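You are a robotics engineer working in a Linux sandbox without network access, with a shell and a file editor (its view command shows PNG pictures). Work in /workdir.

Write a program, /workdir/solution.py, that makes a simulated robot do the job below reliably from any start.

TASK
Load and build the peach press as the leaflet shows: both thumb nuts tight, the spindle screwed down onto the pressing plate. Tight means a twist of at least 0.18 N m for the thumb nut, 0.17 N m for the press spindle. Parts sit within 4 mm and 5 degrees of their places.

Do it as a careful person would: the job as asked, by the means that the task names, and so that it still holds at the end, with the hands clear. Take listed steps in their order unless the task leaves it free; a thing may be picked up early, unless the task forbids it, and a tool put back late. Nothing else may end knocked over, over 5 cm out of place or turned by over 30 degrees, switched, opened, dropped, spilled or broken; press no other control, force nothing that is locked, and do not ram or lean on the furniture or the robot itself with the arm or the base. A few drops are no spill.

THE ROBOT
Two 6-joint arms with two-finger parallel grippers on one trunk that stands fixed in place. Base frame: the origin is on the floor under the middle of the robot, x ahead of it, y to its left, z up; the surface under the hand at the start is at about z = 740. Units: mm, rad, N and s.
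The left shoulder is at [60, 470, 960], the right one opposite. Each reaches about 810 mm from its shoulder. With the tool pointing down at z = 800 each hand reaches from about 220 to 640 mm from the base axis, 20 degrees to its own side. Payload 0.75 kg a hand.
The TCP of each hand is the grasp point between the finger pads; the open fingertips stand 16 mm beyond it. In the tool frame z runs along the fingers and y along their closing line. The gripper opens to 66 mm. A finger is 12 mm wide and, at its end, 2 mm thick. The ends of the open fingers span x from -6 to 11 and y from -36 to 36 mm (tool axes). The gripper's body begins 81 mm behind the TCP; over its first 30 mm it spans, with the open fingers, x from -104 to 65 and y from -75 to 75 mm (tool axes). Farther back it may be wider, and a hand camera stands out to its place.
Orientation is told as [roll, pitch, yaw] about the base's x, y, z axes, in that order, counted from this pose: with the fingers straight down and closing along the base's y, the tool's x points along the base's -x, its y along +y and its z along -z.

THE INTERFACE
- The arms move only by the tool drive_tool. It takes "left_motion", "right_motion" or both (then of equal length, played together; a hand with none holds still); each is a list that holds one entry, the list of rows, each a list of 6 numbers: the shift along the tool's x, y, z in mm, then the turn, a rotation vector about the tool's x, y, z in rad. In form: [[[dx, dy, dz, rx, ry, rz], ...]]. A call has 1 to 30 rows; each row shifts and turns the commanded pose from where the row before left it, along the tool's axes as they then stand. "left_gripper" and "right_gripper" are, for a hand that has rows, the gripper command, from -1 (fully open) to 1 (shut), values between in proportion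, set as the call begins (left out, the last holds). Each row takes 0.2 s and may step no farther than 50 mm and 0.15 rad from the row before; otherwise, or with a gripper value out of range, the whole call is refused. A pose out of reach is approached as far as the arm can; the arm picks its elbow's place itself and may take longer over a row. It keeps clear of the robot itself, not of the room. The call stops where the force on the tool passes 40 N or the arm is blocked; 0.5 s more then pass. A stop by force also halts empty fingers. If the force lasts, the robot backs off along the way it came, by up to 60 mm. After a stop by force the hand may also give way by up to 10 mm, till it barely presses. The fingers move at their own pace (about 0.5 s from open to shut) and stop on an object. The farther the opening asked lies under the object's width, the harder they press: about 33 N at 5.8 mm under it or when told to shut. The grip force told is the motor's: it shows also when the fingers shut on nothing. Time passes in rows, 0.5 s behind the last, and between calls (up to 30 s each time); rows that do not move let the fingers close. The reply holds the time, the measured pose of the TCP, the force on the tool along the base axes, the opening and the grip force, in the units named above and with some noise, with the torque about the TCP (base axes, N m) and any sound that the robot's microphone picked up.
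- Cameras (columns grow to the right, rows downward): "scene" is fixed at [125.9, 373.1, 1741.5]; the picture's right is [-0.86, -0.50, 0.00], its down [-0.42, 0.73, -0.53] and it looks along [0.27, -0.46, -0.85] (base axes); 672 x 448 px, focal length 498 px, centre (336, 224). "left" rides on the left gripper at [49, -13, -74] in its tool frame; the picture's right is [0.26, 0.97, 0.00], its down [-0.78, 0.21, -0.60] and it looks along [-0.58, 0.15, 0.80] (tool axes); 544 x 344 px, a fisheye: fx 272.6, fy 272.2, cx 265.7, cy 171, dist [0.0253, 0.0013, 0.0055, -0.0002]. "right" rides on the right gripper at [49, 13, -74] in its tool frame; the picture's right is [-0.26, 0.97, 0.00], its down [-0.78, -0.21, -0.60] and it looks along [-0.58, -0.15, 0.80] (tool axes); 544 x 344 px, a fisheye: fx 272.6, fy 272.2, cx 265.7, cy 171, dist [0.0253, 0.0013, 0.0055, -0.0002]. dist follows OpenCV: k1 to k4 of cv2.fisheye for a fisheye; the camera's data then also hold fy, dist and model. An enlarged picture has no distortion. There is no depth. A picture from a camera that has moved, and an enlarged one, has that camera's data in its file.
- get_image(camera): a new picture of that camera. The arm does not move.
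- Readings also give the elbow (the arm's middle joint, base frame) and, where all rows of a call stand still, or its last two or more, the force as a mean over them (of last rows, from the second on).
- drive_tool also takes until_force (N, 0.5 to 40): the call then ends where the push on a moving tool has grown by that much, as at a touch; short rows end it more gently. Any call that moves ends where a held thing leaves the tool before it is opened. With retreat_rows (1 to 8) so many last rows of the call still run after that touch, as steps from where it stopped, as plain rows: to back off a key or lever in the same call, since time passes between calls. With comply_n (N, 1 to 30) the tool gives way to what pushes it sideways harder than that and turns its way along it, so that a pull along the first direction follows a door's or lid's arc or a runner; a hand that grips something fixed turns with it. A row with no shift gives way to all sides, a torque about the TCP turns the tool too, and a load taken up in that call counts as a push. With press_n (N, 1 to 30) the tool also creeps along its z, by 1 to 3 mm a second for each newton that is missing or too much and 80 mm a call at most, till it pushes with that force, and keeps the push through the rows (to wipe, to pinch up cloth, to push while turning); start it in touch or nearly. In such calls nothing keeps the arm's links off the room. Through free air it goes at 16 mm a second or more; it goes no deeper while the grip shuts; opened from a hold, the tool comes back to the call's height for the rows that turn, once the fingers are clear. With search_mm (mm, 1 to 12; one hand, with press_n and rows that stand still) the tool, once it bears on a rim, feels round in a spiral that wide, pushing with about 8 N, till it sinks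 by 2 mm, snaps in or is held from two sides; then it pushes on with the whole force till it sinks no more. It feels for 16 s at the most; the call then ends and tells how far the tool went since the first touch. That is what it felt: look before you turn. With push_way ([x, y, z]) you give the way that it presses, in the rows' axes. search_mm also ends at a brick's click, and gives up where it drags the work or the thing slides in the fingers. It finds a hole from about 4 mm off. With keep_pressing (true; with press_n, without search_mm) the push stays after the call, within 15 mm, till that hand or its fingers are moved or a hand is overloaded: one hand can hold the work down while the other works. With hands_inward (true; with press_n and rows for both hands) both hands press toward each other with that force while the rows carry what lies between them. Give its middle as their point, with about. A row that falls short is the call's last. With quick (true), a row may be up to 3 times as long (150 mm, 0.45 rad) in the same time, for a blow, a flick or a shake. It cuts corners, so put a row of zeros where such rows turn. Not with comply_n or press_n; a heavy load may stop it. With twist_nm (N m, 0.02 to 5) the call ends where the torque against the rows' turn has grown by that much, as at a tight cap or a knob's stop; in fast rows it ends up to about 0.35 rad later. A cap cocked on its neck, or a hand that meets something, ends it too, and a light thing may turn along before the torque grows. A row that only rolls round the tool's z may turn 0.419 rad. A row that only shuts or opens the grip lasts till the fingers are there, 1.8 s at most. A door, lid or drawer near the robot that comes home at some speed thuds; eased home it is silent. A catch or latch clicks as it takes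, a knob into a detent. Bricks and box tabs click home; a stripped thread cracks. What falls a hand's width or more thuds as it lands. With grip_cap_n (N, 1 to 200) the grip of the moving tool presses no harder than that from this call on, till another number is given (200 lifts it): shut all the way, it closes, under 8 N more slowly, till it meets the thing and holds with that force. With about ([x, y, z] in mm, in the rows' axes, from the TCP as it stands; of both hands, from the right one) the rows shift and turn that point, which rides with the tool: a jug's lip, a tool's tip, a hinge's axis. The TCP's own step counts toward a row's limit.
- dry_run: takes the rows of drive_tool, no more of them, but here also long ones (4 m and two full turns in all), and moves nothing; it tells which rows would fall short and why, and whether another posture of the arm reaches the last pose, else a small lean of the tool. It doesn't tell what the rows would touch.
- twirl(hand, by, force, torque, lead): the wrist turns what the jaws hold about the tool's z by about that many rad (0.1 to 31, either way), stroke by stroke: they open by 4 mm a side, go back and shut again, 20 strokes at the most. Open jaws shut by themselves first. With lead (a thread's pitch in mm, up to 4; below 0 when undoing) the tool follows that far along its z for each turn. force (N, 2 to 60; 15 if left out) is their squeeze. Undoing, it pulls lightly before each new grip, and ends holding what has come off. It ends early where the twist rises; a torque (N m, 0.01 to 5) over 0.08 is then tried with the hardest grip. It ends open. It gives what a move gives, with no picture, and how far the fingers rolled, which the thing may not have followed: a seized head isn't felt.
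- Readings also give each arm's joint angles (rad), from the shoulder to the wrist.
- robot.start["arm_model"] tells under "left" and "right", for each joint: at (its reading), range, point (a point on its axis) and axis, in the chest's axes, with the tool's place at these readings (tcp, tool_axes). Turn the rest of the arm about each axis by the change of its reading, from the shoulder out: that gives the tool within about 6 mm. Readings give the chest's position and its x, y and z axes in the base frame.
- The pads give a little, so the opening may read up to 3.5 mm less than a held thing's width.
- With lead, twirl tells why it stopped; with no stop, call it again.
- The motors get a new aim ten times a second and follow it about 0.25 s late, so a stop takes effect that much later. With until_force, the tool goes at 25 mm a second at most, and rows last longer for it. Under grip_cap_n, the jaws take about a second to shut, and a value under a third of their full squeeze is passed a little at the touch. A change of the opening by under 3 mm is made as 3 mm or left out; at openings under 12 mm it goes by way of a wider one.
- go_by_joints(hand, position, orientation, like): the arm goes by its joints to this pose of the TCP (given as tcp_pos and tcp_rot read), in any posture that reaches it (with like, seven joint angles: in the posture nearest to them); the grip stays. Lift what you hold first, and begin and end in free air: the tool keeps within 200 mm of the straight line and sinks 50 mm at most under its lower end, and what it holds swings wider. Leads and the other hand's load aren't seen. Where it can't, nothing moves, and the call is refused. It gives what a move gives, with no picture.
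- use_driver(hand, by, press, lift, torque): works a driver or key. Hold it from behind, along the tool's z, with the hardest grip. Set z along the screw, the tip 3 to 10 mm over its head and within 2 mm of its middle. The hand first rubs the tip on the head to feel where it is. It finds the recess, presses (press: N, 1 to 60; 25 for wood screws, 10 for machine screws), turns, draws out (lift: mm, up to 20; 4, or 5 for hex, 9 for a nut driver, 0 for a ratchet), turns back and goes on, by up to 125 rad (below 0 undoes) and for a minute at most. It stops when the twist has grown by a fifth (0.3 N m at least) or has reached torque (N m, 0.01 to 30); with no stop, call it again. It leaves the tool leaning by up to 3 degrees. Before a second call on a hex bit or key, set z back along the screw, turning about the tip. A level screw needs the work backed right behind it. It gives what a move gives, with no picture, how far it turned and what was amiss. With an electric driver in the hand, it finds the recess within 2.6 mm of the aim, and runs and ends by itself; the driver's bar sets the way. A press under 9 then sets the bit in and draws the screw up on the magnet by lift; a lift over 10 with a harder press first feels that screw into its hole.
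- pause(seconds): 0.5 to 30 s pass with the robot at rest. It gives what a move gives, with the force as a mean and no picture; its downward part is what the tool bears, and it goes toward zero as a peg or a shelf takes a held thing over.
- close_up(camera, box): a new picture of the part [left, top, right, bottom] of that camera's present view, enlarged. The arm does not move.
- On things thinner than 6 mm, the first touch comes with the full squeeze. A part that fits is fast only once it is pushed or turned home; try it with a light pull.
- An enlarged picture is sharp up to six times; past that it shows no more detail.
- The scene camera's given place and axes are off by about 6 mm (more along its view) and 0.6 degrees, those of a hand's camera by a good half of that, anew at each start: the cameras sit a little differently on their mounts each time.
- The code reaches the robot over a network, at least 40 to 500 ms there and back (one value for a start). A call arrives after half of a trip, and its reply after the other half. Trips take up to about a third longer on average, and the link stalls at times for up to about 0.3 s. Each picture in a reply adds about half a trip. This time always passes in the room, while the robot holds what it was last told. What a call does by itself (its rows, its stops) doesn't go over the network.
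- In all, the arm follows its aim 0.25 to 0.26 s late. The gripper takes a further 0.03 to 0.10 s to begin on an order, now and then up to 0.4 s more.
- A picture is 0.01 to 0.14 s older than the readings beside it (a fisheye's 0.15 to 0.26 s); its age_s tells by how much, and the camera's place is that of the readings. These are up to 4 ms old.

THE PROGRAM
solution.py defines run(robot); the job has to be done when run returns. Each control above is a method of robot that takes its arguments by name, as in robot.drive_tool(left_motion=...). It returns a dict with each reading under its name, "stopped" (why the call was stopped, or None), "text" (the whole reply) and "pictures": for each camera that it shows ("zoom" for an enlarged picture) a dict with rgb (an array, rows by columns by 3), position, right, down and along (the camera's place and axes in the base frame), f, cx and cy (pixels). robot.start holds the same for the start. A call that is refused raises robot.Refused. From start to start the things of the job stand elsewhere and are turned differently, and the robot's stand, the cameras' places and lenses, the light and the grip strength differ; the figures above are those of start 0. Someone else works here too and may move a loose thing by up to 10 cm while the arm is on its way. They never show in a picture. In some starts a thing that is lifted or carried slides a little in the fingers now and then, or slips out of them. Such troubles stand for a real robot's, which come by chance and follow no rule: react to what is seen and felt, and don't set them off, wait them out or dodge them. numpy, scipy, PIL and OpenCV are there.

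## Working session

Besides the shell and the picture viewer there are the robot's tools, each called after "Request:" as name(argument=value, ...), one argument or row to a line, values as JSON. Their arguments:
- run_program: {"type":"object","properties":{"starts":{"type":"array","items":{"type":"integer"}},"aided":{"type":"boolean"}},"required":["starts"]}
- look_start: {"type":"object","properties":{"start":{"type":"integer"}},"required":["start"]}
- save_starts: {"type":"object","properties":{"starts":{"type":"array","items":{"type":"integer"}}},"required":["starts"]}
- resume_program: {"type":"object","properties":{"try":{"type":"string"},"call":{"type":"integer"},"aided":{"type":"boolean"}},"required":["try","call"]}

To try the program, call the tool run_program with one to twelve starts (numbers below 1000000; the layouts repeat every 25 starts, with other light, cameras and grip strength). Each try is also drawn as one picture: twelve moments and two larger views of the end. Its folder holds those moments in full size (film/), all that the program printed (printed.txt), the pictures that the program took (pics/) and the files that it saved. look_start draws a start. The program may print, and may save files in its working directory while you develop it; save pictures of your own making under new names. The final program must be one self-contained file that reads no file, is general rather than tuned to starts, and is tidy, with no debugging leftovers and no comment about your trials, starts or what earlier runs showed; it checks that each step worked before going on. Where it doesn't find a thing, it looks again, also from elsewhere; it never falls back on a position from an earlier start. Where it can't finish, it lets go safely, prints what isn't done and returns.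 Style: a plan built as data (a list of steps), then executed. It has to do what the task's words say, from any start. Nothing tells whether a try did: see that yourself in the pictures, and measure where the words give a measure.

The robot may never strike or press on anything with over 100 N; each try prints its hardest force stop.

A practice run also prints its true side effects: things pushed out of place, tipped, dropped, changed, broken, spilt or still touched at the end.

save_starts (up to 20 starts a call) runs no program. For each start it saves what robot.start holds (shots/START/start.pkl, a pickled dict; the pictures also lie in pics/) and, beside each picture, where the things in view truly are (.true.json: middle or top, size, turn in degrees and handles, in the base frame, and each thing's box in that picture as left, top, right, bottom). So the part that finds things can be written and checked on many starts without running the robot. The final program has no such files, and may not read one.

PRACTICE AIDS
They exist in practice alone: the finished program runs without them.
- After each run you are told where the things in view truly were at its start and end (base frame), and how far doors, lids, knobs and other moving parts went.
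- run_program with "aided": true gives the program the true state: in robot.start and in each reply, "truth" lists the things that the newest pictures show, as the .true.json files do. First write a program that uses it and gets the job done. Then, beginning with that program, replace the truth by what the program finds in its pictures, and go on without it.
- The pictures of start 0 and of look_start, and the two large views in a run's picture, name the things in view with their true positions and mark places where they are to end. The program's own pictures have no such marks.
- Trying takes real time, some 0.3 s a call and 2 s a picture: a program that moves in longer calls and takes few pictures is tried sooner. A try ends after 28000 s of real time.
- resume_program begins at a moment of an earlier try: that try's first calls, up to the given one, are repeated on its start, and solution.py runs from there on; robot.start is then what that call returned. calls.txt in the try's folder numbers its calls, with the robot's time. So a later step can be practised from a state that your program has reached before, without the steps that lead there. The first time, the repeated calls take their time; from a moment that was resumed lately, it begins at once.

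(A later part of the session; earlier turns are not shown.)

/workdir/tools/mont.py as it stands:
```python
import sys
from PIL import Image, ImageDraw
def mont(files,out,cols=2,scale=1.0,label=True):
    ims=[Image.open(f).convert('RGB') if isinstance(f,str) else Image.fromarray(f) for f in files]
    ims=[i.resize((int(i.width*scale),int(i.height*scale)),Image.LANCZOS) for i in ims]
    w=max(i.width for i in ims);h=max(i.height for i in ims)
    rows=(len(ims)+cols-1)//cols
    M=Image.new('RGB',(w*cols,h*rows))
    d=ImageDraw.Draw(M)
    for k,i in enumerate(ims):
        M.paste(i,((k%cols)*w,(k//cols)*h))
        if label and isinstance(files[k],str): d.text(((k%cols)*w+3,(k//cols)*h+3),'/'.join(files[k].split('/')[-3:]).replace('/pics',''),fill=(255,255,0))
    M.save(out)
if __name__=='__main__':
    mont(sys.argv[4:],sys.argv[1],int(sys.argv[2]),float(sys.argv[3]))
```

```bash
cd /workdir && d=runs/051_start18; awk -F'[][ ]' '$2>=100 && $2<=400' $d/log.txt | cut -c1-170
```

```text
[102 189s 341]   grip right 3.6 21.7 tilt 20 q [0.4, 0.7, 1.59, 0.18, 1.16, -0.95]
[106 195s 347]   measure_load PAN e0.69 p1.00 s0.70 moved [-1.9 -2.9  0.4] [0.2 0.8 2.1] truth [ 2.   3.9 -0.1]
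[106 195s 347]   measure_load PAN e0.71 p1.00 s0.70 moved [-2.  -2.9  0.4] [0.2 1.  1.2] truth [ 2.   4.  -0.1]
[119 208s 357]   recheck PAN e0.68 p1.00 s0.88 moved [ 0.4 -0.3 -0.3] [-0.1  0.2  0. ] truth [2.  4.2 1.5]
[124 218s 368]   find_base BASE e0.74 p0.93 s0.80 moved [ 0.2 -0.2 -0. ] [-0.1  0.1 -0.1] truth [3.  5.9 0.5]
[126 221s 370]     pull True [ 569.6 -225.3  803.9] [ 567.9 -225.9  802. ] F [-2.3 -0.1  2.3] 44.0
[130 224s 371]   grip right 15.6 21.8 tilt 52 q [0.19, 0.98, 1.17, 0.97, 1.2, -1.93]
[131 230s 376]     pull True [ 371.2 -277.9  800.7] [ 350.3 -276.2  792.9] F [18.   4.1 -9.1] 15.7
[132 232s 377]     pull True [ 370.5 -277.1  800.3] [ 346.9 -268.3  792.9] F [ 17.3 -11.7   8.2] 15.7
[133 233s 379]     pull True [ 364.8 -273.   798.8] [ 342.9 -267.6  792.9] F [19.9 -6.4  5.6] 15.9
[134 235s 380]     pull True [ 355.7 -275.1  799.6] [ 338.1 -275.6  792.9] F [19.6  2.5 -8.4] 15.8
[142 247s 389] == 2 juice pan into the base
[147 254s 394]   recheck PAN e0.66 p1.00 s0.86 moved [ 0.5 -0.3  0.6] [-0.1  0.1  0. ] truth [2.3 4.3 1.1]
[164 269s 401]   grip right 3.3 21.7 tilt 20 q [0.81, 0.94, 1.1, 0.34, 1.15, -0.08]
[170 279s 410]   measure_load PAN e0.71 p1.00 s0.66 moved [-1.8 -6.5  0.2] [-0.7  1.3  4.1] truth [ 3.5  4.  -0.6]
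[170 279s 411]   measure_load PAN e0.65 p1.00 s0.67 moved [-1.8 -6.5  0.2] [-0.6  1.2  2.6] truth [ 3.5  4.  -0.6]
[172 281s 414]   measure BASE e0.74 p0.67 s0.09 moved [ 0.5 -0.2  1.7] [-0.1  0.   0.3] truth [3.9 5.  2.2]
[175 283s 417]   measure_load PAN e0.71 p1.00 s0.67 moved [-0.   0.  -0.1] [-0.  0. -0.] truth [ 3.7  4.2 -0.8]
[175 283s 418]   measure_load PAN e0.71 p1.00 s0.67 moved [-0.1  0.1 -0.1] [ 0.1  0.2 -0. ] truth [ 3.8  4.3 -0.8]
[177 285s 420]   measure BASE e0.52 p0.92 s0.10 moved [-4.  -0.3  0.2] [-0.   0.1 -0.2] truth [0.2 3.7 0.7]
[180 288s 423]   measure_load PAN e0.72 p1.00 s0.68 moved [0. 0. 0.] [ 0. -0. -0.] truth [ 3.7  4.8 -0. ]
[180 288s 423]   measure_load PAN e0.72 p1.00 s0.68 moved [-0.  0. -0.] [0.  0.1 0. ] truth [ 3.7  4.8 -0.1]
[182 290s 425]   measure BASE e0.52 p0.50 s0.10 moved [-4.3  0.1 -0.4] [ 0.   0.1 -0.1] truth [-3.9  2.7  0.1]
[185 292s 429]   measure_load PAN e0.73 p1.00 s0.68 moved [-0.   0.  -0.1] [ 0.1  0.1 -0. ] truth [ 2.8  4.4 -0.7]
[185 292s 429]   measure_load PAN e0.73 p1.00 s0.68 moved [-0.   0.  -0.1] [0. 0. 0.] truth [ 2.8  4.3 -0.7]
[187 294s 432]   measure BASE e0.64 p1.00 s0.11 moved [-6.3  0.1  0.3] [-0.   0.2  0. ] truth [-10.    1.5   0.8]
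[188 295s 433] >> juice pan: the juice pan could not be lined up with its place
[193 303s 440]   measure_load PAN e0.71 p1.00 s0.68 moved [-0.   0.  -0.1] [0. 0. 0.] truth [ 1.3  4.3 -0.4]
[193 303s 441]   measure_load PAN e0.71 p1.00 s0.67 moved [-0.1  0.  -0.2] [0.  0.1 0. ] truth [ 1.3  4.4 -0.5]
[204 314s 449]   recheck PAN e0.67 p1.00 s0.87 moved [ 0.  -0.4 -0.2] [-0.1  0.  -0. ] truth [1.5 3.9 0.9]
[205 315s 450] >> juice pan: looking for it again
[216 336s 462]   recheck PAN e0.65 p1.00 s0.87 moved [ 0.6 -0.1  0.3] [-0.1  0.1  0. ] truth [1.8 4.  0.8]
[216 336s 463]   recheck PAN e0.59 p1.00 s0.87 moved [ 0.2  1.2 -2.1] [ 0.5  1.1 -2.7] truth [ 1.6  5.2 -1.6]
[228 348s 469]   grip right 3.2 22.1 tilt 19 q [0.81, 0.93, 1.13, 0.33, 1.12, -0.06]
[233 357s 477]   measure_load PAN e0.69 p1.00 s0.67 moved [-4.  -4.2 -0.1] [-0.8  1.5  3.3] truth [ 3.3  4.1 -0.3]
[233 357s 477]   measure_load PAN e0.69 p1.00 s0.67 moved [-4.  -4.2 -0.1] [-0.8  1.5  2.3] truth [ 3.3  4.1 -0.4]
[235 359s 479]   measure BASE e0.54 p0.50 s0.11 moved [-4.5 -0.2  0.9] [-0.1  0.1  0.1] truth [-14.4   0.3   1.4]
[255 377s 496] >> juice pan: it does not go down, trying again
[261 385s 506]   measure_load PAN e0.63 p1.00 s0.68 moved [-0.  -0.2  0.5] [-5.3  5.6 -2.2] truth [2.9 4.4 0.3]
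[261 385s 506]   measure_load PAN e0.67 p1.00 s0.69 moved [-0.  -0.2  0.4] [-5.2  6.1  0.2] truth [3.  4.3 0.2]
[263 387s 509]   measure BASE e0.50 p0.57 s0.10 moved [2.4 0.3 0.7] [-0.  -0.1  0.4] truth [-12.4   1.    1.2]
[266 391s 513]   measure_load PAN e0.67 p1.00 s0.70 moved [-0.2 -0.2 -0.9] [-0.7  0.4 -0.1] truth [ 2.8  4.  -0.4]
[266 391s 514]   measure_load PAN e0.67 p1.00 s0.70 moved [-0.1 -0.2 -0.7] [-0.5  0.4  0.1] truth [ 2.8  3.9 -0.1]
[268 392s 516]   measure BASE e0.36 p0.31 s0.14 moved [-4.3 -0.2 -0.5] [-0.   0.1 -0.5] truth [-16.2  -0.1  -0. ]
[268 392s 516]   measure BASE e0.38 p0.46 s0.14 moved [-4.9 -0.3 -1.9] [ 0.  -0.2 -0.5] truth [-4.3  2.5 14.6]
[271 395s 521]   measure_load PAN e0.69 p1.00 s0.68 moved [2.3 1.9 0.3] [-0.5  1.1 -2.3] truth [ 3.1  4.4 -0. ]
[271 395s 521]   measure_load PAN e0.65 p1.00 s0.67 moved [2.3 2.  0.1] [-0.4  1.2 -1.2] truth [ 3.1  4.5 -0.2]
[273 397s 524]   measure BASE e0.37 p0.33 s0.14 moved [-2.   0.1  0.8] [ 0.   0.1 -0. ] truth [-18.9  -0.7   1.3]
[273 397s 525]   measure BASE e0.32 p0.33 s0.15 moved [-2.4  7.8  0.5] [0.  0.1 2.5] truth [-21.    6.7   1. ]
[273 397s 525] >> press base: looking for it again
[312 455s 590]   measure_load PAN e0.20 p1.00 s0.68 moved [2.3 2.3 1.5] [ 4.3 -2.5 -0.7] truth [4.5 4.7 0.8]
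[312 455s 591]   measure_load PAN e0.71 p1.00 s0.73 moved [4.6 4.9 1.4] [ 17.2 -17.8  -3.1] truth [ 3.3  4.8 -0.5]
[314 457s 593]   measure BASE e0.80 p0.75 s0.10 moved [-0.3 -1.2 -0.2] [-0.   0.   0.1] truth [2.9 4.5 0.3]
[315 462s 597] >> juice pan: the juice pan could not be lined up with its place
[320 469s 608]   measure_load PAN e0.64 p1.00 s0.73 moved [ 0.1 -0.1 -0.1] [-0.5 -0.  -0.1] truth [ 2.2  4.  -0.4]
[320 469s 609]   measure_load PAN e0.66 p1.00 s0.73 moved [ 0.   0.1 -0.3] [-0.   0.4  0. ] truth [ 2.2  4.1 -0.6]
[330 480s 617]   recheck PAN e0.68 p1.00 s0.86 moved [ 0.4 -0.3  0.3] [-0.2  0.1  0. ] truth [2.1 3.6 0.8]
[331 481s 617] >> juice pan: looking for it again
[342 502s 629]   recheck PAN e0.68 p1.00 s0.87 moved [ 0.4 -0.2  0.6] [ 0.   0.1 -0. ] truth [2.3 4.  1.1]
[355 514s 636]   grip right 2.7 22.1 tilt 20 q [0.81, 0.93, 1.12, 0.34, 1.13, -0.07]
[360 523s 644]   measure_load PAN e0.64 p1.00 s0.71 moved [0.3 0.2 0.2] [-0.4  1.1 -0.5] truth [ 3.1  4.2 -0. ]
[360 523s 645]   measure_load PAN e0.65 p1.00 s0.71 moved [ 0.1  0.5 -0.3] [-0.1  1.5 -0.1] truth [ 3.2  4.5 -0.5]
[363 526s 648]   measure BASE e0.75 p0.80 s0.11 moved [ 0.6 -0.1 -0. ] [ 0.   0.1 -0.1] truth [3.6 4.4 0.5]
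[383 542s 662]   measure_load PAN e0.66 p1.00 s0.71 moved [-0.   0.  -0.1] [ 0.  0. -0.] truth [ 3.4  4.5 -0.6]
[383 542s 662]   measure_load PAN e0.65 p1.00 s0.70 moved [-0.2  0.5 -0.6] [ 0.5  0.4 -0. ] truth [ 3.5  4.8 -1.1]
[388 548s 667]   measure BASE e0.71 p0.41 s0.11 moved [ 0.2 -0.   0.6] [0.1 0.1 0.1] truth [3.8 4.3 1.1]
[388 548s 667]   is_seated PAN e0.69 p1.00 s0.89 moved [-0.2  0.2 -1. ] [-0.   0.5  0. ] truth [3.7 4.7 0.1]
[388 548s 667] == 3 drain plate onto the pin
[395 563s 680]   ~ look base(427,-251,811,-167,0) pan(427,-251,765,-116,0)
[395 563s 680]   recheck DRAIN e0.87 p1.00 s1.00 moved [-0.4 -0.4  0. ] [-0.   0.1  0. ] truth [ 1.1  5.2 -0.2]
```

```bash
cd /workdir && d=runs/051_start18; ls $d/ov017* $d/ov018* $d/ov036*; python tools/mont.py tmp/m.png 3 0.8 $d/ov0172.jpg $d/ov0177.jpg $d/ov0182.jpg $d/ov0187.jpg $d/ov0235.jpg $d/ov0363.jpg; cat src/c_vision.py
```

```text
runs/051_start18/ov0170.jpg
runs/051_start18/ov0172.jpg
runs/051_start18/ov0175.jpg
runs/051_start18/ov0177.jpg
runs/051_start18/ov0180.jpg
runs/051_start18/ov0182.jpg
runs/051_start18/ov0185.jpg
runs/051_start18/ov0187.jpg
runs/051_start18/ov0360.jpg
runs/051_start18/ov0363.jpg

# ---------------------------------------------------------------- seeing

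DIRECTIONS = 8
#COLOURS


def distance_to(mask):
    return cv2.distanceTransform((~mask).astype(np.uint8), cv2.DIST_L2, 3).clip(0, 1000)


class View:
    """An enlarged picture from a hand camera, with the arm's state when it was taken."""

    def __init__(self, picture, arm):
        self.rgb, self.arm, self.opening = picture['rgb'], arm, arm.opening
        self.focal, self.centre = float(picture['f']), np.float32([picture['cx'], picture['cy']])
        self.size = np.array(self.rgb.shape[1::-1])
        self.joints, self.paints = arm.joints, {}

    @property
    def tool(self):
        return self.arm.tool(self.joints)

    @property
    def pose(self):
        return self.tool @ self.arm.mount

    @property
    def eye(self):
        return self.pose[:3, 3]

    def project(self, points):
        """The pixels of points in the camera's frame."""
        return points[..., :2] * (self.focal / np.maximum(points[..., 2:], 5.0)) + self.centre

    def sample(self, picture, pixels, *layer):
        column, row = ((pixels[..., i] + 0.5).clip(0, int(self.size[i]) - 1).astype(np.int32) for i in (0, 1))
        return picture[(*layer, row, column)]

    def shows(self, pose, shape, share=0.6):
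        seen = carry(invert(self.pose) @ pose, shape.creases[::5, 0])
        return (self.sample(self.free, self.project(seen)) & (seen[:, 2] > 20)).mean() > share

    @cached_property
    def free(self):
        """Where the picture is not covered by the fingers; its border counts as covered."""
        free = np.pad(np.ones(self.size[::-1] - 8, np.uint8), 4)
        for side in (-1, 1):
            corners = FINGER_CORNERS * [1, side, 1] + [0, side * self.opening / 2, 0]
            hull = cv2.convexHull(self.project(carry(invert(self.arm.mount), corners)).astype(np.int32))
            cv2.fillConvexPoly(free, hull, 0)
            cv2.polylines(free, [hull], True, 0, int(self.focal * self.arm.mount_doubt / 45) + 3)
        return free > 0

    @cached_property
    def tones(self):
        return cv2.GaussianBlur(np.log(self.rgb.astype(np.float32) + 50), (0, 0), 0.9)

    @cached_property
    def edge_gaps(self):
        """For each direction of edge, every pixel's distance to the nearest such edge."""
        smooth = cv2.GaussianBlur(self.tones, (0, 0), 0.7)
        dx, dy = cv2.Sobel(smooth, -1, 1, 0) / 8, cv2.Sobel(smooth, -1, 0, 1) / 8
        xx, xy, yy = (dx * dx).sum(2), (dx * dy).sum(2), (dy * dy).sum(2)
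        strength, angle = np.sqrt(xx + yy), np.arctan2(2 * xy, xx - yy) / 2
        faint = 1e4 * np.clip(3 * np.median(strength), 0.008, 0.02)
        across = [(1e4 * strength * part(angle)).astype(np.int16) for part in (np.cos, np.sin)]
        edges = cv2.Canny(*across, faint, 1.5 * faint, L2gradient=True) > 0
        return np.array([distance_to(edges & (np.abs(wrap(angle - way, np.pi)) < 0.33))
                         for way in np.arange(DIRECTIONS) * np.pi / DIRECTIONS], np.float16)

    @property
    def colours(self):
        """Redness, blueness and brightness, as logarithms."""
        red, green, blue = np.moveaxis(np.log(cv2.GaussianBlur(self.rgb, (0, 0), 1.0).astype(np.float32) + 4), 2, 0)
        return np.dstack([red - green, blue - green, np.maximum(red, green)])

    def edge_match(self, pixels, normals, width):
        """How close each pixel is to an edge across its normal, from 0 to 1."""
        ways = np.round(heading(normals) * (DIRECTIONS / np.pi)).astype(np.int32) % DIRECTIONS
        return np.maximum(1 - (self.sample(self.edge_gaps, pixels, ways).astype(np.float32) / width) ** 2, 0)

    def paint(self, name):
        """How well each pixel has a named colour, from 0 to 1."""
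        if name not in self.paints:
            low, high = np.array(COLOURS[name], np.float32).T
            colours = self.colours - self.arm.table_colour
            beyond = np.maximum(low - colours, colours - high) / np.float32([0.05, 0.08, 0.3])
            glare = 0.8 * (name in SHINY) * (self.rgb[..., :2].min(2) > 225)
            self.paints[name] = np.clip(1 - beyond.max(2), glare, 1).astype(np.float16)
        return self.paints[name]

    def nearest_edges(self, pixels, normals, reach):
        """How far along the normals the likeliest edges lie, and how strong they are."""
        offsets = np.arange(-reach - 1.5, reach + 1.6, 0.5)
        lines = pixels[:, None] + offsets[:, None] * normals[:, None]
        tones = sum(cv2.remap(self.tones, (lines + aside * normals[:, None, ::-1] * [1, -1]).astype(np.float32), None,
                              cv2.INTER_LINEAR, borderMode=cv2.BORDER_REPLICATE) for aside in (-1.5, 0, 1.5)) / 3
        slope, offsets = length(tones[:, 2:] - tones[:, :-2]), offsets[2:-2]
        before, peak, after = slope[:, :-2], slope[:, 1:-1], slope[:, 2:]
        merit = ((peak > before) & (peak >= after)) * np.minimum(peak, 0.09) * np.exp(-(offsets / reach) ** 2)
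        best = np.arange(len(pixels)), merit.argmax(1)
        fraction = (before - after)[best] / np.minimum((before - 2 * peak + after)[best], -1e-6)
        return offsets[best[1]] + 0.25 * np.clip(fraction, -1, 1), np.where(merit[best] > 0, peak[best], 0)


class Sketch:
    """The edges and coloured spots of a shape that a view should show with the shape near a pose."""

    def __init__(self, view, shape, pose, others=()):
        self.view, self.from_base = view, invert(view.pose)
        eye = view.eye
        local_eye = carry(invert(pose), eye[None])[0]

        def shown(points):
            world = carry(pose, points)
            seen = view.sample(view.free, view.project(carry(self.from_base, world)))
            for other in others:
                seen &= ~other.hides(world, eye)
            return seen

        edges = shape.outline(local_eye)
        seen = shown(edges[:, 0])
        self.edges, self.share = edges[seen], seen.mean()
        self.spots = [(name, marks[shown(marks)]) for name, marks in shape.paints.items()]

    def pixels(self, poses, points):
        return self.view.project(carry(self.from_base @ poses, points))

    def lines(self, poses, every=1):
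        """The pixels of the edge points and the edges' normals there."""
        points, tangents = np.swapaxes(self.edges[::every], 0, 1)
        pixels = self.pixels(poses, points)
        return pixels, (self.pixels(poses, points + 0.1 * tangents) - pixels)[..., ::-1] * [-1, 1]

    def edge_score(self, poses, width, every=1):
        matches = self.view.edge_match(*self.lines(poses, every), width)
        return matches.sum(-1) / max(matches.shape[-1], 1)

    def paint_score(self, poses):
        scores = [self.view.sample(self.view.paint(name), self.pixels(poses, marks)).mean(-1, float)
                  for name, marks in self.spots if len(marks)]
        return np.mean(scores, 0) if scores else np.full(poses.shape[:-2], 0.5 if self.spots else 1.0)

    def match(self, pose, reach):
        """Pairs the edge points with edges in the picture; gives the weighted misses for any pose."""
        pixels, normals = self.lines(pose)
        normals = unit(normals)
        offsets, strength = self.view.nearest_edges(pixels, normals, reach)
        found = pixels + offsets[:, None] * normals
        weights = np.sqrt(np.clip((strength - 0.008) / 0.06, 0, 1))
        return lambda poses: ((self.pixels(poses, self.edges[:, 0]) - found) * normals).sum(-1) * weights


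@dataclass
class Fit:
    pose: np.ndarray
    edges: float = 0.0
    paint: float = 0.0
    share: float = 0.0

    @property
    def merit(self):
        return self.edges * (0.4 + 0.6 * self.paint) * min(1.0, 0.4 + self.share)

    @property
    def near_merit(self):
        """The merit from close by, where edges tell more and highlights may wash out the colour."""
        return self.edges * (0.8 + 0.2 * self.paint) * min(1.0, 0.6 + self.share)


def fit(view, shape, guess, spread, others=(), pivot=None):
    """The pose near a guess at which a shape best matches a view.

    `spread` is the doubt in the guess: three shifts and three turns along the axes of the frame `pivot`,
    which by default are the base's axes through the shape's middle.
    """
    pivot = shift(*carry(guess, shape.middle[None])[0]) if pivot is None else pivot
    spinning = 0.1 * np.abs(guess[:3, 2] @ pivot[:3, :3]) * (len(shape.spins) > 1)
    spread = np.maximum(np.maximum(spread, 1e-5), np.r_[0, 0, 0, spinning])
    return max((fit_from(view, shape, guess @ turn('z', spin * DEG), spread, others, pivot) for spin in shape.spins),
               key=lambda found: found.edges)


def fit_from(view, shape, guess, spread, others, pivot):
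    """A random search over ever smaller steps, then a least-squares match of the edges."""
    random = np.random.default_rng(0)

    def posed(steps):
        return pivot @ pose_of(steps * spread) @ invert(pivot) @ guess

    sketch = Sketch(view, shape, guess, others)
    if len(sketch.edges) < 16:
        return Fit(guess)
    slope = (sketch.pixels(posed(1e-3 * np.eye(6)), sketch.edges[:, 0]) - sketch.pixels(guess, sketch.edges[:, 0])) / 1e-3
    effect = np.einsum('inu,jnu->ij', slope, slope) / len(sketch.edges)
    blur = np.sqrt(np.trace(effect) / 3)
    steps = np.vstack([np.zeros(6), random.normal(size=(int(np.clip(300 * blur, 600, 5000)), 6))])
    while blur > 0.8:
        poses = posed(steps)
        merit = (sketch.edge_score(poses, 1.5 + 0.35 * blur, len(sketch.edges) // (60 if blur > 4 else 140) + 1)
                 + 0.7 * sketch.paint_score(poses) - 0.004 * (steps ** 2).sum(1))
        parents = steps[np.argsort(-merit)[:30]]
        if blur > 5:
            sketch = Sketch(view, shape, posed(parents[0]), others)
            if len(sketch.edges) < 16:
                return Fit(guess)
        blur *= 0.7
        scatter = np.linalg.cholesky(np.linalg.inv(effect / (0.3 * blur) ** 2 + 6 * np.eye(6)))
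        steps = np.vstack([parents, np.repeat(parents, 18, 0) + random.normal(size=(540, 6)) @ scatter.T])
    step = steps[0]
    for reach in (3.5, 2.5, 2.0):
        sketch = Sketch(view, shape, posed(step), others)
        if len(sketch.edges) < 16:
            return Fit(guess)
        misses = sketch.match(posed(step), reach)
        for _ in range(4):
            miss = misses(posed(step))
            slope = (misses(posed(step + 1e-3 * np.eye(6))) - miss) / 1e-3
            weighted = slope * 0.5 / (1 + (miss / 0.6) ** 2)
            step = step - np.linalg.solve(weighted @ slope.T + np.eye(6), weighted @ miss + step)
    pose = posed(step)
    return Fit(pose, sketch.edge_score(pose, 2.5), sketch.paint_score(pose), sketch.share)


def refit(view, shape, guess, near, wide, others=()):
    """A fit from close by: within the `near` spread, or within the `wide` one if that is clearly better."""
    first = fit(view, shape, guess, near, others)
    if first.near_merit > 0.66:
        return first
    second = fit(view, shape, guess, wide, others)
    return second if second.near_merit > first.near_merit + 0.06 else first


def fit_held(view, shape, guess, others):
    """A fit of the held thing, which may have slid along the pads and swung between them.

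    Only edges count here, as the hand shades the thing and is mirrored in it.
    """
    plain = replace(shape, paints={})
    best = fit(view, plain, guess, [1.5, 1.5, 1.5, 0.035, 0.035, 0.035], others, view.tool)
    for spread in ([4.5, 2, 4.5, 0.06, 0.2, 0.06], [7, 2, 7, 0.12, 0.45, 0.12]):
        slid = fit(view, plain, guess, spread, others, view.tool)
        best = slid if slid.edges > best.edges + 0.025 else best
        if best.edges > 0.6:
            break
    return best


def table_colour(views):
    """The colour of the wood as a camera shows it; other colours are told from it."""
    colours = np.vstack([view.colours[view.free][::23] for view in views])
    warmth = colours[:, 0] - colours[:, 1]
    return np.median(colours[(warmth > 0.2) & (warmth < 1.0) & (colours[:, 2] > 4.3)], 0)


def search_spacing(shape):
    return np.clip(shape.radius / 10, 2.0, 14.0)


def patch(shape, low, high, ground):
    """The places at which to try a shape on a level rectangle."""
    return np.array(grid(*(np.arange(a, b, search_spacing(shape)) for a, b in zip(low, high)), [ground])).T


def likely_poses(view, shape, rests, places):
    """The three poses at these places in which the colours and upper edges of a shape suit a view best."""
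    spacing = search_spacing(shape)
    to_camera = invert(view.pose)
    seen = carry(to_camera, places)
    margin = view.focal * (0.5 * shape.radius + 15) / np.maximum(seen[:, 2:], 20)
    inside = (seen[:, 2] > 30) & (np.abs(view.project(seen) - view.size / 2) < view.size / 2 + margin).all(1)
    for name, marks in shape.paints.items():
        reach = max(length(carry(rest, marks)).mean() for rest in rests) + 2 * spacing
        far = view.sample(distance_to(view.paint(name) > 0.5), view.project(seen))
        inside &= far * seen[:, 2] < view.focal * reach
    places, seen, found = places[inside], seen[inside].astype(np.float32), []

    def pixels(chosen, pose, points):
        return view.project(seen[chosen, None] + (carry(pose, points) @ to_camera[:3, :3].T).astype(np.float32))

    def mean(values, where):
        shown = view.sample(view.free, where)
        return (values * shown).sum(1, np.float32) / np.maximum(shown.sum(1), 0.45 * shown.shape[1])

    for rest in rests if len(places) else ():
        edges = shape.outline(carry(invert(rest), np.array([[0, 0, 3000.0]]))[0])
        points, tangents = np.swapaxes(edges[::len(edges) // 70 + 1], 0, 1)
        sweep = shape.symmetry or 2 * np.pi * (0.1 < lean(rest) < 3)
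        for pose in turn('z', np.arange(0, sweep + 1e-3, 1.3 * spacing / shape.radius)) @ rest:
            chosen, paint = np.arange(len(places)), np.ones(len(places))
            for name, marks in shape.paints.items():
                where = pixels(chosen, pose, marks)
                paint = paint * mean(view.sample(view.paint(name), where), where)
                best = np.argsort(-paint)[:300 if sweep else 4000]
                chosen, paint = chosen[best], paint[best]
            where = pixels(chosen, pose, points)
            normals = (pixels(chosen, pose, points + 0.3 * tangents) - where)[..., ::-1] * [-1, 1]
            width = 1 + 0.9 * spacing * view.focal / seen[chosen, 2:]
            score = mean(view.edge_match(where, normals, width), where) * (0.15 + 0.85 * paint)
            found += [(score[i], shift(*places[chosen[i]]) @ pose) for i in np.argsort(-score)[:6 if sweep else 80]]
    distinct = []
    for score, pose in sorted(found, key=lambda entry: -entry[0]):
        if len(distinct) < 3 and all(length(pose[:3, 3] - other[:3, 3]) > 4 * spacing for _, other in distinct):
            distinct.append((score, pose))
    return distinct
```

View /workdir/tmp/m.png

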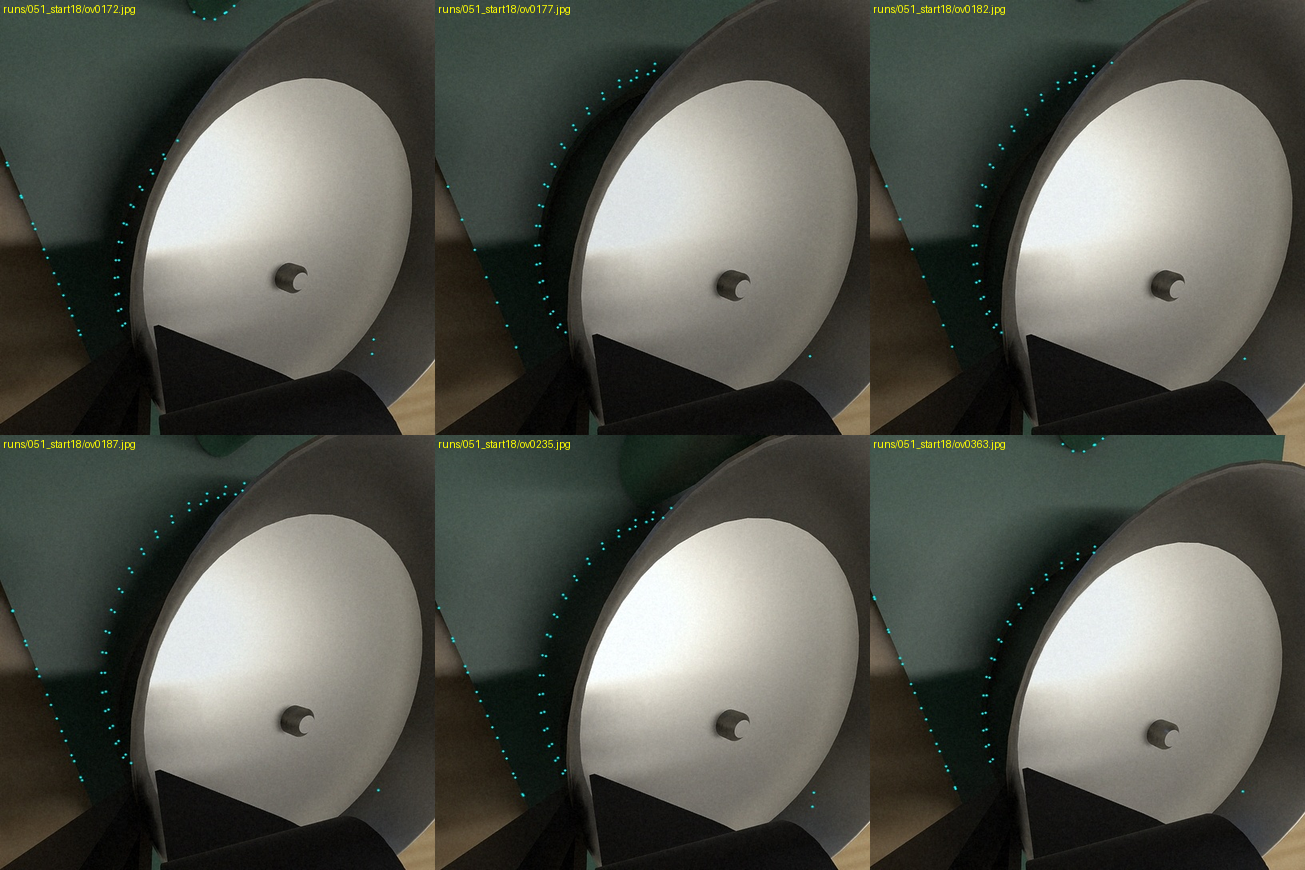

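```bash
cd /workdir && d=runs/051_start11; awk -F'[][ ]' '$2>=160 && $2<=260' $d/log.txt | cut -c1-190; awk '$1>=196 && $1<=212' $d/trace.txt | cut -c1-200; grep found $d/log.txt
```

```text
[161 344s 441]   find_base BASE e0.77 p0.98 s1.00 moved [0.4 0.3 0.5] [-0.   0.   0.2] truth [2.8 3.  1. ]
[163 348s 442]     pull True [ 555.8 -229.8  804.8] [ 553.9 -229.7  802. ] F [-8.9 -1.9  3.5] 43.9
[166 353s 445]   grip right 15.4 33.0 tilt 52 q [0.21, 0.81, 1.52, 1.21, 0.89, -2.03]
[167 360s 449]     pull True [ 327.  -168.3  796.3] [ 314.3 -162.5  794.2] F [ 14.4   0.7 -13.6] 12.7
[168 362s 450]     pull True [ 325.2 -162.5  795.5] [ 315.2 -153.9  794.2] F [ -0.6 -18.9   8.2] 12.2
[180 384s 465]   find_base BASE e0.67 p0.96 s0.73 moved [ 2.4  0.9 -0.6] [ 0.1 -0.5 -0.1] truth [3.7 4.  0.8]
[182 389s 467]     pull True [ 317.6 -182.2  802.8] [ 319.7 -181.2  804. ] F [-4.9 -4.5  4.1] 43.9
[186 394s 469]   grip right 15.4 32.8 tilt 42 q [0.68, 0.36, 2.4, 2.14, 0.45, -2.61]
[187 397s 471]     pull True [ 292.1 -129.7  787. ] [ 281.6 -119.4  793.9] F [ 7.9 -9.5 -0.3] 11.0
[188 399s 473]     pull True [ 280.8 -124.9  787.6] [ 275.8 -120.   793.9] F [ 12.6   3.1 -19.4] 10.8
[200 422s 489]   find_base BASE e0.71 p0.99 s0.54 moved [ 0.4  0.4 -0.3] [-0.1  0.1 -0.7] truth [3.2 3.5 1. ]
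[202 426s 490]     pull True [ 414.7 -106.9  796.8] [ 418.6 -107.7  802. ] F [0.9 2.3 2.4] 43.7
[206 431s 493]   grip right 15.4 32.8 tilt 52 q [1.08, 0.92, 1.28, -0.95, 1.34, 2.24]
[207 432s 494] !! drive_tool ['stops so far: 1, the hardest at 40 N', 'stopped in row 4 (right hand): the force on the tool passed its limit at 40 N (the readings are from after the stop); t
[207 432s 494]     pull False [ 429.3 -113.5  791. ] [ 437.3 -101.7  793.2] F [ 5.6 11.7  0.2] 15.9
[208 434s 496]     pull True [ 434.4 -102.5  789.4] [437.9 -97.3 793.2] F [-14.9 -20.5   0.9] 15.6
[217 449s 506] == 2 juice pan into the base
[223 462s 514]   recheck PAN e0.03 p0.37 s0.87 moved [-6.5  1.2  0.3] [-0.  0.  0.] 
[223 462s 515]   recheck PAN e0.05 p0.68 s0.72 moved [-37.   -4.9   0.4] [8.1 1.8 0.1] 
[223 462s 515] >> juice pan: looking for it again
[232 478s 525]   recheck PAN e0.71 p1.00 s0.87 moved [-0.4  0.9  1.9] [0. 0. 0.] truth [2.6 2.8 2.4]
[243 493s 532]   grip left 2.3 33.6 tilt 19 q [-0.73, 0.61, 1.77, -0.51, 0.68, -0.04]
[249 504s 541]   measure_load PAN e0.59 p1.00 s0.69 moved [-0.5 -0.1  0.3] [-1.  -0.1 -0.4] truth [ 3.1  2.2 -0.1]
[249 504s 541]   measure_load PAN e0.62 p1.00 s0.69 moved [-0.8  0.4  0.6] [-0.7  0.7 -0.4] truth [2.9 2.6 0.1]
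[252 508s 545]   measure BASE e0.80 p0.96 s0.10 moved [ 0.  -0.4  0.3] [-0.   0.   0.5] truth [2.8 2.8 0.8]
197 419 r follow<travel<pull 15 [393.8, -93.1, 832.3] [1.16, 0.87, 1.25, -0.89, 1.44, 2.2] F [-4, -8, 2] o 65.5 
198 420 r follow<travel<pull 3 [393.8, -92.8, 818.7] [1.16, 0.9, 1.25, -0.89, 1.43, 2.22] F [-4, -9, 3] o 65.5 
201 424 r grip<pull<careful 1 [394.3, -91.8, 818.0] [1.16, 0.9, 1.24, -0.89, 1.43, 2.22] F [-5, -11, 3] o 43.7 
202 426 r follow<straight<pull 5 [415.2, -107.0, 801.0] [1.11, 0.92, 1.27, -0.93, 1.37, 2.24] F [1, 2, 2] o 43.7 
203 427 r settle<pull<careful 1 [425.3, -111.7, 799.9] [1.09, 0.92, 1.28, -0.94, 1.35, 2.24] F [2, 4, 1] o 43.7 
204 428 r settle<pull<careful 1 [426.1, -115.1, 797.5] [1.08, 0.92, 1.28, -0.94, 1.34, 2.24] F [2, 4, 1] o 43.7 
205 429 r settle<pull<careful 1 [427.1, -115.6, 797.0] [1.08, 0.92, 1.28, -0.94, 1.34, 2.24] F [1, 2, 0] o 43.7 
206 431 r grip<pull<careful 1 [427.7, -115.2, 797.4] [1.08, 0.92, 1.28, -0.95, 1.34, 2.24] F [0, 2, 0] o 15.4 
207 432 r follow<straight<pull 4 [429.8, -113.6, 795.3] [1.08, 0.96, 1.21, -0.92, 1.4, 2.19] F [6, 12, 0] o 15.9 STOP
208 434 r follow<straight<pull 4 [434.8, -102.7, 793.7] [1.08, 0.99, 1.14, -0.91, 1.4, 2.16] F [-15, -20, 1] o 15.6 
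209 435 r relax<pull<careful 2 [434.8, -102.6, 793.8] [1.08, 0.99, 1.14, -0.91, 1.4, 2.16] F [-3, -1, -2] o 15.4 
210 437 r grip<let_go<pull 1 [435.2, -102.1, 794.0] [1.08, 0.99, 1.14, -0.92, 1.4, 2.16] F [1, 2, -3] o 43.5 
211 439 r follow<straight<let_go 9 [409.7, -75.0, 829.4] [1.14, 0.96, 1.07, -0.88, 1.5, 2.12] F [0, -2, -5] o 43.5 
212 441 r grip<let_go<pull 1 [409.3, -74.4, 831.6] [1.14, 0.96, 1.07, -0.87, 1.5, 2.12] F [3, 4, -4] o 65.5 
[91 193s 332] found press base [575, -142, 812]; leaflet [766, -104, 872]; cross bar [401, -269, 753]; first peach ring [371, -454, 752]; second peach ring [382, -378, 752]; press spindle [461, -572, 756]; juice pan [413, 80, 753]; drain plate [571, 118, 763]; divider plate [593, 202, 762]; pressing plate [550, 38, 778]; plate board [571, 119, 751]; fruit dish [377, -417, 743]; first thumb nut [436, -89, 748]; second thumb nut [365, -568, 748]; press sleeve [505, 362, 773]; spindle rest [561, -407, 760] 232.0 -726.0
```

```bash
cd /workdir && cat src/f_finding.py src/b_parts.py
```

```text
# ---------------------------------------------------------------- finding things

SURVEYS = [[(380, 430, -8), (520, 400, 15), (480, 150, 20), (380, 150, -8)],
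           [(340, 280, -14), (450, 520, 8), (580, 470, 28), (540, 260, 28), (420, 100, 12)],
           [(310, 480, -16), (440, 300, 0), (500, 200, 24), (340, 140, -14)]]
WHOLE_TABLE = (130, -820), (1020, 680)
LOADS = {DISH: (RING,), BOARD: (DRAIN, DIVIDER, PRESSER)}
SIGHTING_NOISE = np.array([0.4, 0.4, 0.4, 0.1 * DEG, 0.1 * DEG, 0.1 * DEG])


def doubt(shape, across, wobble=None):
    """The spread for a fit of a lying thing whose place is known to about `across` mm."""
    wobble = shape.wobble if wobble is None else wobble
    turned = across / shape.radius if shape.symmetry or wobble > 0.02 else 0
    return [across, across, 0.7 + 40 * wobble, wobble, wobble, min(turned, 0.2)]


def extent(thing, margin):
    """Points around a thing, for a picture to hold."""
    points = carry(thing.pose, thing.shape.creases[::3, 0])
    return points + margin * unit(points - thing.middle)


def on_table(pose):
    return shift(*pose[:2, 3], TABLE) @ turn('z', heading(pose[:3, 0]))


def aligned(goal, pose, shape):
    """The goal, turned about its z as near to a pose as the shape's symmetry allows."""
    relative = invert(goal) @ pose
    angle = np.arctan2(relative[1, 0] - relative[0, 1], relative[0, 0] + relative[1, 1])
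    return goal @ turn('z', angle - wrap(angle, shape.symmetry) if shape.symmetry else angle)


class Scout:
    """Finds the things in the arms' pictures, and calibrates the arms on the press base."""

    def __init__(self, arms, room, base):
        self.arms, self.room, self.base = arms, room, base
        self.sightings = []
        self.mirages = []   # where a shape seemed to be, but was not on a closer look

    def survey(self, stations):
        views = []
        for arm in self.arms:
            self.room.make_way(arm)
            for x, y, tilt in stations:
                tool = shift(x, y * np.sign(arm.shoulder[1]), 1090) @ pointing(0, tilt * DEG)
                self.room.travel(arm, arm.solve(tool))
                views.append(arm.look())
            self.room.park(arm)
            if arm.table_colour is None:
                arm.table_colour = table_colour(views[-len(stations):])
        return views

    def clashes(self, thing, pose):
        """Whether a thing in a pose would be where another is, or where it was seen not to be."""
        points = carry(pose, thing.shape.creases[:, 0])
        middle = carry(pose, thing.shape.middle[None])[0]
        depth = 3.5 if thing.shape in GRIPS else 7.0
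        twins = [carry(self.base.pose @ solid.pose, thing.shape.middle[None])[0]
                 for solid in self.base.shape.solids if getattr(solid, 'shape', None) is thing.shape]
        twins += [place for shape, place in self.mirages if shape is thing.shape]
        return (any(length(middle - twin) < 14 for twin in twins)
                or any((other.distance(points) < -depth).mean() > 0.06
                       or max(thing.shape.radius, other.shape.radius) < 70 and length(middle - other.middle) < 22
                       for other in self.room.others(thing)))

    def find(self, thing, views, area=WHOLE_TABLE, spread=None, raised=False):
        """Looks for a thing all over an area, on the table or `raised` on others; gives it a pose if it is there.

        With a `spread` of its own, for an arm not yet calibrated or a fallen thing, a single view has to do.
        """
        shape, others = thing.shape, self.room.others(thing)
        places, rests = self.room.resting_places(thing, *area, raised), thing.bare_rests if raised else thing.rests
        found = [(score, view, pose) for view in views for score, pose in likely_poses(view, shape, rests, places)]
        found = [entry for entry in sorted(found, key=lambda entry: -entry[0])
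                 if raised or not self.clashes(thing, entry[2])]
        best, best_merit = None, 0.42
        for _, view, pose in found[:8]:
            first = fit(view, shape, pose, spread or doubt(shape, 2 + shape.radius / 18), others)
            if (first.merit < 0.35 or self.clashes(thing, first.pose)
                    or shape in TRAYS and not view.shows(first.pose, shape, 0.45)
                    or raised and not self.room.bears(thing, first.pose)):
                continue
            merits = [first.merit]
            if not spread:
                witnesses = [other for other in views if other is not view and other.shows(first.pose, shape)]
                checks = [fit(other, shape, first.pose, doubt(shape, 2.5), others) for other in witnesses[:3]]
                merits += [check.merit for check in checks if check.share > 0.6]
            merit = (sum(merits) + 0.4) / (len(merits) + 1)
            if merit > best_merit:
                best, best_merit, thing.seen_from = first.pose, merit, view.eye
            if best_merit > 0.66:
                break
        if best is not None:
            thing.pose, thing.merit = best, best_merit
        return best is not None

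    def confirm(self, thing):
        """Takes a closer look at a part that was not seen clearly; tells whether it is there."""
        if thing.merit > 0.52 or thing.shape not in GRIPS:
            return True
        views = (self.look_down_on(self.nearest_first(thing.middle)[0], thing.middle, tilt, thing.shape.radius + 40, 330)
                 for tilt in (0, 30 * DEG))
        merits = []
        for view in filter(None, views):
            seen = fit(view, thing.shape, thing.pose, doubt(thing.shape, 5), self.room.others(thing))
            merits.append(seen.near_merit)
            if seen.near_merit > 0.5:
                thing.pose, thing.seen_from = seen.pose, view.eye
                return True
        self.mirages += [(thing.shape, thing.middle)] * bool(merits)
        return not merits

    def find_all(self, views):
        """Looks for the things that have no pose yet, a tray first under its load; gives those still missing."""
        for thing in self.room.things:
            loads = [other.middle[:2] for other in self.room.others() if other.shape in LOADS.get(thing.shape, ())]
            for area in [(load - 110, load + 110) for load in loads] + [WHOLE_TABLE]:
                for _ in range(3):
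                    if thing.pose is not None or not self.find(thing, views, area) or self.confirm(thing):
                        break
                    thing.pose = None
        return [thing for thing in self.room.things if thing.pose is None]

    def find_table_edges(self, views):
        """Takes the table to begin where most of a line across the pictures shows wood."""
        def first_wooden(lines):
            wood = shown = 0
            for view in views:
                seen = carry(invert(view.pose), lines)
                free = view.sample(view.free, view.project(seen)) & (seen[..., 2] > 30)
                wood, shown = wood + (free * view.sample(view.paint('wood'), view.project(seen))).sum(1, float), shown + free.sum(1)
            return lines[np.argmax(np.minimum.accumulate((wood > 0.35 * shown)[::-1])[::-1] & (shown > 0)), 0]

        across, along = np.arange(0, 250, 4.0), np.linspace(0, 1, 80)
        self.room.front = first_wooden(shift(100 + across[:, None], 1000 * along - 500, TABLE)[..., :3, 3])[0]
        self.room.right = first_wooden(shift(300 + 500 * along, across[:, None] - 830, TABLE)[..., :3, 3])[1]

    def calibration_postures(self, arm, count):
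        """Postures, as unlike each other as can be, from which the camera sees the base."""
        azimuth, tilt, spin, far = grid(np.arange(-180, 180, 20) * DEG, np.arange(0, 66, 13) * DEG,
                                        np.arange(-180, 180, 45) * DEG, [230, 300, 380, 460, 560])
        tools = pointing(azimuth, tilt, spin)
        target = self.base.pose[:3, 3] + [0, 0, 40]
        tools[:, :3, 3] = target - (far[:, None] * (tools[:, :3, :3] @ [-0.16, 0, 0.99])
                                    + tools[:, :3, :3] @ arm.mount[:3, 3])
        joints = arm.solve(tools)
        good = (joint_margin(joints) > 0.05) & (joints[:, 4] > 0.4) & (tools[:, 2, 3] > 1030)
        good[good] = self.room.clearance(arm, joints[good]) > 22
        joints, far = joints[good], far[good]
        chosen = [far.argmin()]
        while len(chosen) < count:
            apart = length((joints[:, None] - joints[chosen]) * [1, 2, 1.5, 0.7, 1, 0.5]).min(1)
            chosen.append((apart / far ** 1.5).argmax())
        return sorted(joints[chosen], key=lambda posture: posture[5])

    def calibrate(self, arm):
        """Looks at the base from many sides to learn where the arm and its camera truly are."""
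        good = 0
        for count in (8, 12):
            for joints in self.calibration_postures(arm, count):
                if not self.room.travel(arm, joints, must=False):
                    continue
                far = length(arm.tool()[:3, 3] - self.base.middle) + 80
                view = arm.look(extent(self.base, 15 + far * (0.04 if good > 1 else 0.12)))
                seen = fit(view, self.base.shape, self.base.pose, [0.05 * far] * 3 + [0.05] * 3)
                if seen.merit > 0.5:
                    self.sightings.append((arm, view.joints, invert(view.pose) @ seen.pose))
                    self.solve_errors()
                    good += 1
            if good >= 6:
                arm.mount_doubt = 1.2
                return self.room.park(arm)
        raise Trouble(f'the {arm.side} camera did not see the press base clearly')

    def solve_errors(self):
        start = shift(*self.base.pose[:2, 3], TABLE) @ turn('z', heading(self.base.pose[:3, 0]))

        def misses(values):
            self.base.pose = start @ shift(*values[:2]) @ turn('z', values[2] / 100)
            parts = [values[3:]]
            for arm, errors in zip(self.arms, values[3:].reshape(2, -1)):
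                arm.correct(errors)
                own = [sighting[1:] for sighting in self.sightings if sighting[0] is arm]
                if own:
                    joints, seen = map(np.array, zip(*own))
                    miss = step_of(invert(self.base.pose) @ arm.tool(joints) @ arm.mount @ seen)
                    parts.append((miss / SIGHTING_NOISE).ravel())
            return np.concatenate(parts)

        first = np.concatenate([np.zeros(3)] + [arm.errors for arm in self.arms])
        misses(least_squares(misses, first, loss='soft_l1', f_scale=2, max_nfev=40).x)

    def nearest_first(self, point):
        return sorted(self.arms, key=lambda arm: length(arm.shoulder - point))

    def look_down_on(self, arm, point, tilt, radius=150, far=260):
        """A picture of all that lies around a point, or None if the arm can't take it."""
        toward = heading(point - arm.shoulder)
        tools = pointing(toward + np.array([0, 0.5, -0.5])[:, None], tilt + np.arange(0, 50, 8) * DEG).reshape(-1, 4, 4)
        tools[:, :3, 3] = point - far * tools[:, :3, 2]
        joints = arm.solve(tools)
        good = (joint_margin(joints) > 0.05) & (self.room.clearance(arm, joints) > 25)
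        self.room.make_way(arm)
        if good.any() and self.room.travel(arm, joints[good.argmax()], must=False):
            return arm.look(point + around(radius, 0))
        return None

    def examine(self, thing):
        """Tells from a close picture which way up a fallen thing lies; False if it is not there after all."""
        shape, others, middle = thing.shape, self.room.others(thing), thing.middle
        view = self.look_down_on(self.nearest_first(middle)[0], middle, 0, shape.radius + 25, 130 + shape.radius)
        if view is None:
            return True
        ground = max(carry(thing.pose, shape.creases[:, 0])[:, 2].min() - 3, TABLE)
        places = patch(shape, middle[:2] - 30, middle[:2] + 30, ground)
        guesses = [pose for rest in thing.bare_rests for _, pose in likely_poses(view, shape, [rest], places)[:2]]
        fits = [fit(view, shape, guess, [3, 3, 4, 0.12, 0.12, 0.12], others) for guess in guesses + [thing.pose]]
        best = max(fits, key=lambda seen: seen.near_merit + 0.03 * np.cos(lean(seen.pose)))
        if best.near_merit > 0.45:
            thing.pose, thing.seen_from = best.pose, view.eye
        return best.near_merit > 0.45

    def finds(self, thing):
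        """Tells for each of ever wider ways to look for a thing whether it was found so."""
        point = np.r_[thing.middle[:2], TABLE]
        arm, near, leaning = self.nearest_first(point)[0], (point[:2] - 230, point[:2] + 230), [4, 4, 6, 0.2, 0.2, 0.1]
        views = []
        for tilt, radius, far in ((0, 150, 260), (20 * DEG, 260, 360)):
            views += filter(None, [self.look_down_on(arm, point, tilt, radius, far)])
            yield self.find(thing, views[-1:], near)
        for raised in (True, False) if thing.shape in GRIPS else ():
            yield self.find(thing, views, near, leaning, raised)
        for stations in SURVEYS:
            yield self.find(thing, self.survey(stations)) and self.confirm(thing)

    def search(self, thing, lost=True):
        """Looks for a thing that is not where it was: around that place first, then all over the table."""
        if lost:
            print(f'{thing.name}: looking for it again')
        last_pose = thing.pose
        self.room.floor += 70
        try:
            if not any(found and (not thing.fallen or self.examine(thing)) for found in self.finds(thing)):
                thing.pose = last_pose
                raise Trouble(f'the {thing.name} is nowhere to be seen')
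        finally:
            self.room.floor -= 70
        if thing.shape.symmetry == np.pi and not thing.fallen:
            thing.pose = aligned(thing.pose, last_pose, thing.shape)
        self.room.bed(thing)
def around(radius, z, count=10):
    angle = np.linspace(0, 2 * np.pi, count, endpoint=False)
    return np.c_[radius * np.cos(angle), radius * np.sin(angle), z + 0 * angle]


def spots(xs, ys, z):
    return np.array(grid(xs, ys, [z]), float).T


POST_X, BASE_TOP, RECESS_FLOOR, POST_TOP, STUD_TOP = 78.0, 17.0, 12.0, 115.0, 143.0
POSTS = (-POST_X, POST_X)
PEDESTAL, DISH_FLOOR = 20.0, 4.0

BASE = Shape([Block((-100, -65, 0), (100, 65, BASE_TOP),
                    [Bore((48.7, RECESS_FLOOR), (48.7, 16), (50, BASE_TOP), blind=True)])]
             + [Round((8, BASE_TOP), (8, POST_TOP), x=x) for x in POSTS]
             + [Round((4, POST_TOP), (4, STUD_TOP - 1), (3, STUD_TOP), x=x) for x in POSTS],
             paints={'green': spots((-94, -60, -20, 20, 60, 94), (-59, -30, 30, 59), BASE_TOP)}, symmetry=np.pi)
PAN = Shape([Round((46.5, 0), (56, 27), bores=[Bore((46.4, 4.3), (54.8, 27), blind=True)]),
             Round((4, 4.3), (4, 10), (2.5, 12))],
            paints={'grey': np.vstack([around(38, 5), around(18, 5, 5)])})
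DRAIN = Shape([Round((28, 0), (28, 7.6), bores=[Bore((4.6, 6.4), (5.8, 7.6))])],
              paints={'slate': np.vstack([around(26, 7.6), around(9, 7.6, 4)])},
              rests=[shift(z=PEDESTAL), shift()])
RING = Shape([Round((24.5, 0), (26.1, 8), (24.5, 16), bores=[Bore((9, 16))])], [circle(11.5, 16)],
             paints={'peach': np.vstack([around(21, 16), around(15, 16, 5)])},
             rests=[shift(z=DISH_FLOOR), shift()], falls=(90,))
DIVIDER = Shape([Round((28, 1), (28, 3.8), (27, 5))], paints={'white': np.vstack([around(23, 5), around(8, 5, 4)])},
                rests=[shift(z=PEDESTAL), shift()])
SLEEVE = Shape([Round((32.5, 0), (32.5, 65.6), bores=[Bore((29.5, 0), (29.5, 64.3), (31, 66))])], falls=(90,))
PRESSER = Shape([Round((28.1, 0), (28.1, 5.2), (26.7, 6.8)), Round((11, 6.8), (11, 34.1)), Round((8.8, 34.1), (8.8, 37))],
                paints={'brown': around(20, 6.8), 'grey': around(4, 37, 4)},
                rests=[shift(z=PEDESTAL), shift()], falls=(120,))
BAR = Shape([Block((-94, -15, 0), (94, 15, 16), [Bore((5.4, 16), x=x) for x in POSTS] + [Bore((7.4, 16))])],
            [circle(12.4, 16)], paints={'green': spots((-89, -62, -42, -22, 22, 42, 62, 89), (-9, 9), 16)},
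            symmetry=np.pi, wobble=0.18, falls=(90, -90, 180))
NUT = Shape([Round((9, 0), (9, 5.4)), Round((15, 5.4), (15, 16.5), (14.5, 17), bores=[Bore((4.4, 16.3), (4.9, 17))])],
            paints={'brass': around(10, 17, 8)}, falls=(42, 90, 180))
SPINDLE = Shape([Round((3, 0), (4.4, 1.5), (4.4, 16)), Round((6, 16), (6, 61)), Knob(23.7, 1.1, 61, 78, 1.0)],
                paints={'red': np.vstack([around(19, 65, 7), around(19, 74, 7)])}, wobble=0.1, spins=(0, 15, 30, 45),
                rests=[shift(-50, 0, 3.5) @ turn('y', 71 * DEG), shift(-50, 0, 28) @ turn('y', 90 * DEG),
                       shift(z=78) @ DOWN])
DISH = Shape([Block((-80, -45, 0), (80, 45, DISH_FLOOR))]
             + [Block((-80, y, DISH_FLOOR), (80, y + 5, 7)) for y in (-45, 40)]
             + [Block((x, -45, DISH_FLOOR), (x + 5, 45, 7)) for x in (-80, 75)],
             paints={'grey': np.vstack([spots((-70, 0, 70), (-30, 0, 30), DISH_FLOOR)])}, symmetry=np.pi)
BOARD = Shape([Block((-125, -40, 0), (125, 40, 9))] + [Round((20, 9), (20, PEDESTAL), x=x) for x in (-85, 0, 85)],
              paints={'brown': spots((-119, -43, 43, 119), (-33, -20, 20, 33), 9)}, symmetry=np.pi)
REST = Shape([Block((-130, -25, 0), (130, 25, 5)), Block((80, -25, 5), (130, 25, 40), [Bore((7, 40), x=105)])]
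             + [Block((x - 4.7, -25, 5), (x + 4.7, 25, 15.3)) for x in (-80, 20)],
             paints={'brown': np.vstack([spots((-120, -95, -60, -30, 0, 45), (-17, 17), 5),
                                         spots((88, 122), (-17, 17), 40)])}, symmetry=2 * np.pi)
TRAYS = (DISH, BOARD, REST)
# The leaflet faces the robot to within 40 degrees.
LEAFLET = Shape([Block((-210, 0, -1), (210, 297, 0))], symmetry=80 * DEG, wobble=0.01,
                paints={'grey': spots(range(-200, 201, 40), (9, 50, 100, 160), 0),
                        'wood': np.vstack([spots(range(-200, 201, 40), [-10], 20), spots((-226, 226), (5, 20), 0)])},
                rests=[turn('z', -130 * DEG) @ turn('x', 63 * DEG)])
BEHIND_LEAFLET = Shape([Block((-215, 0, -500), (215, 297, -25))])
```

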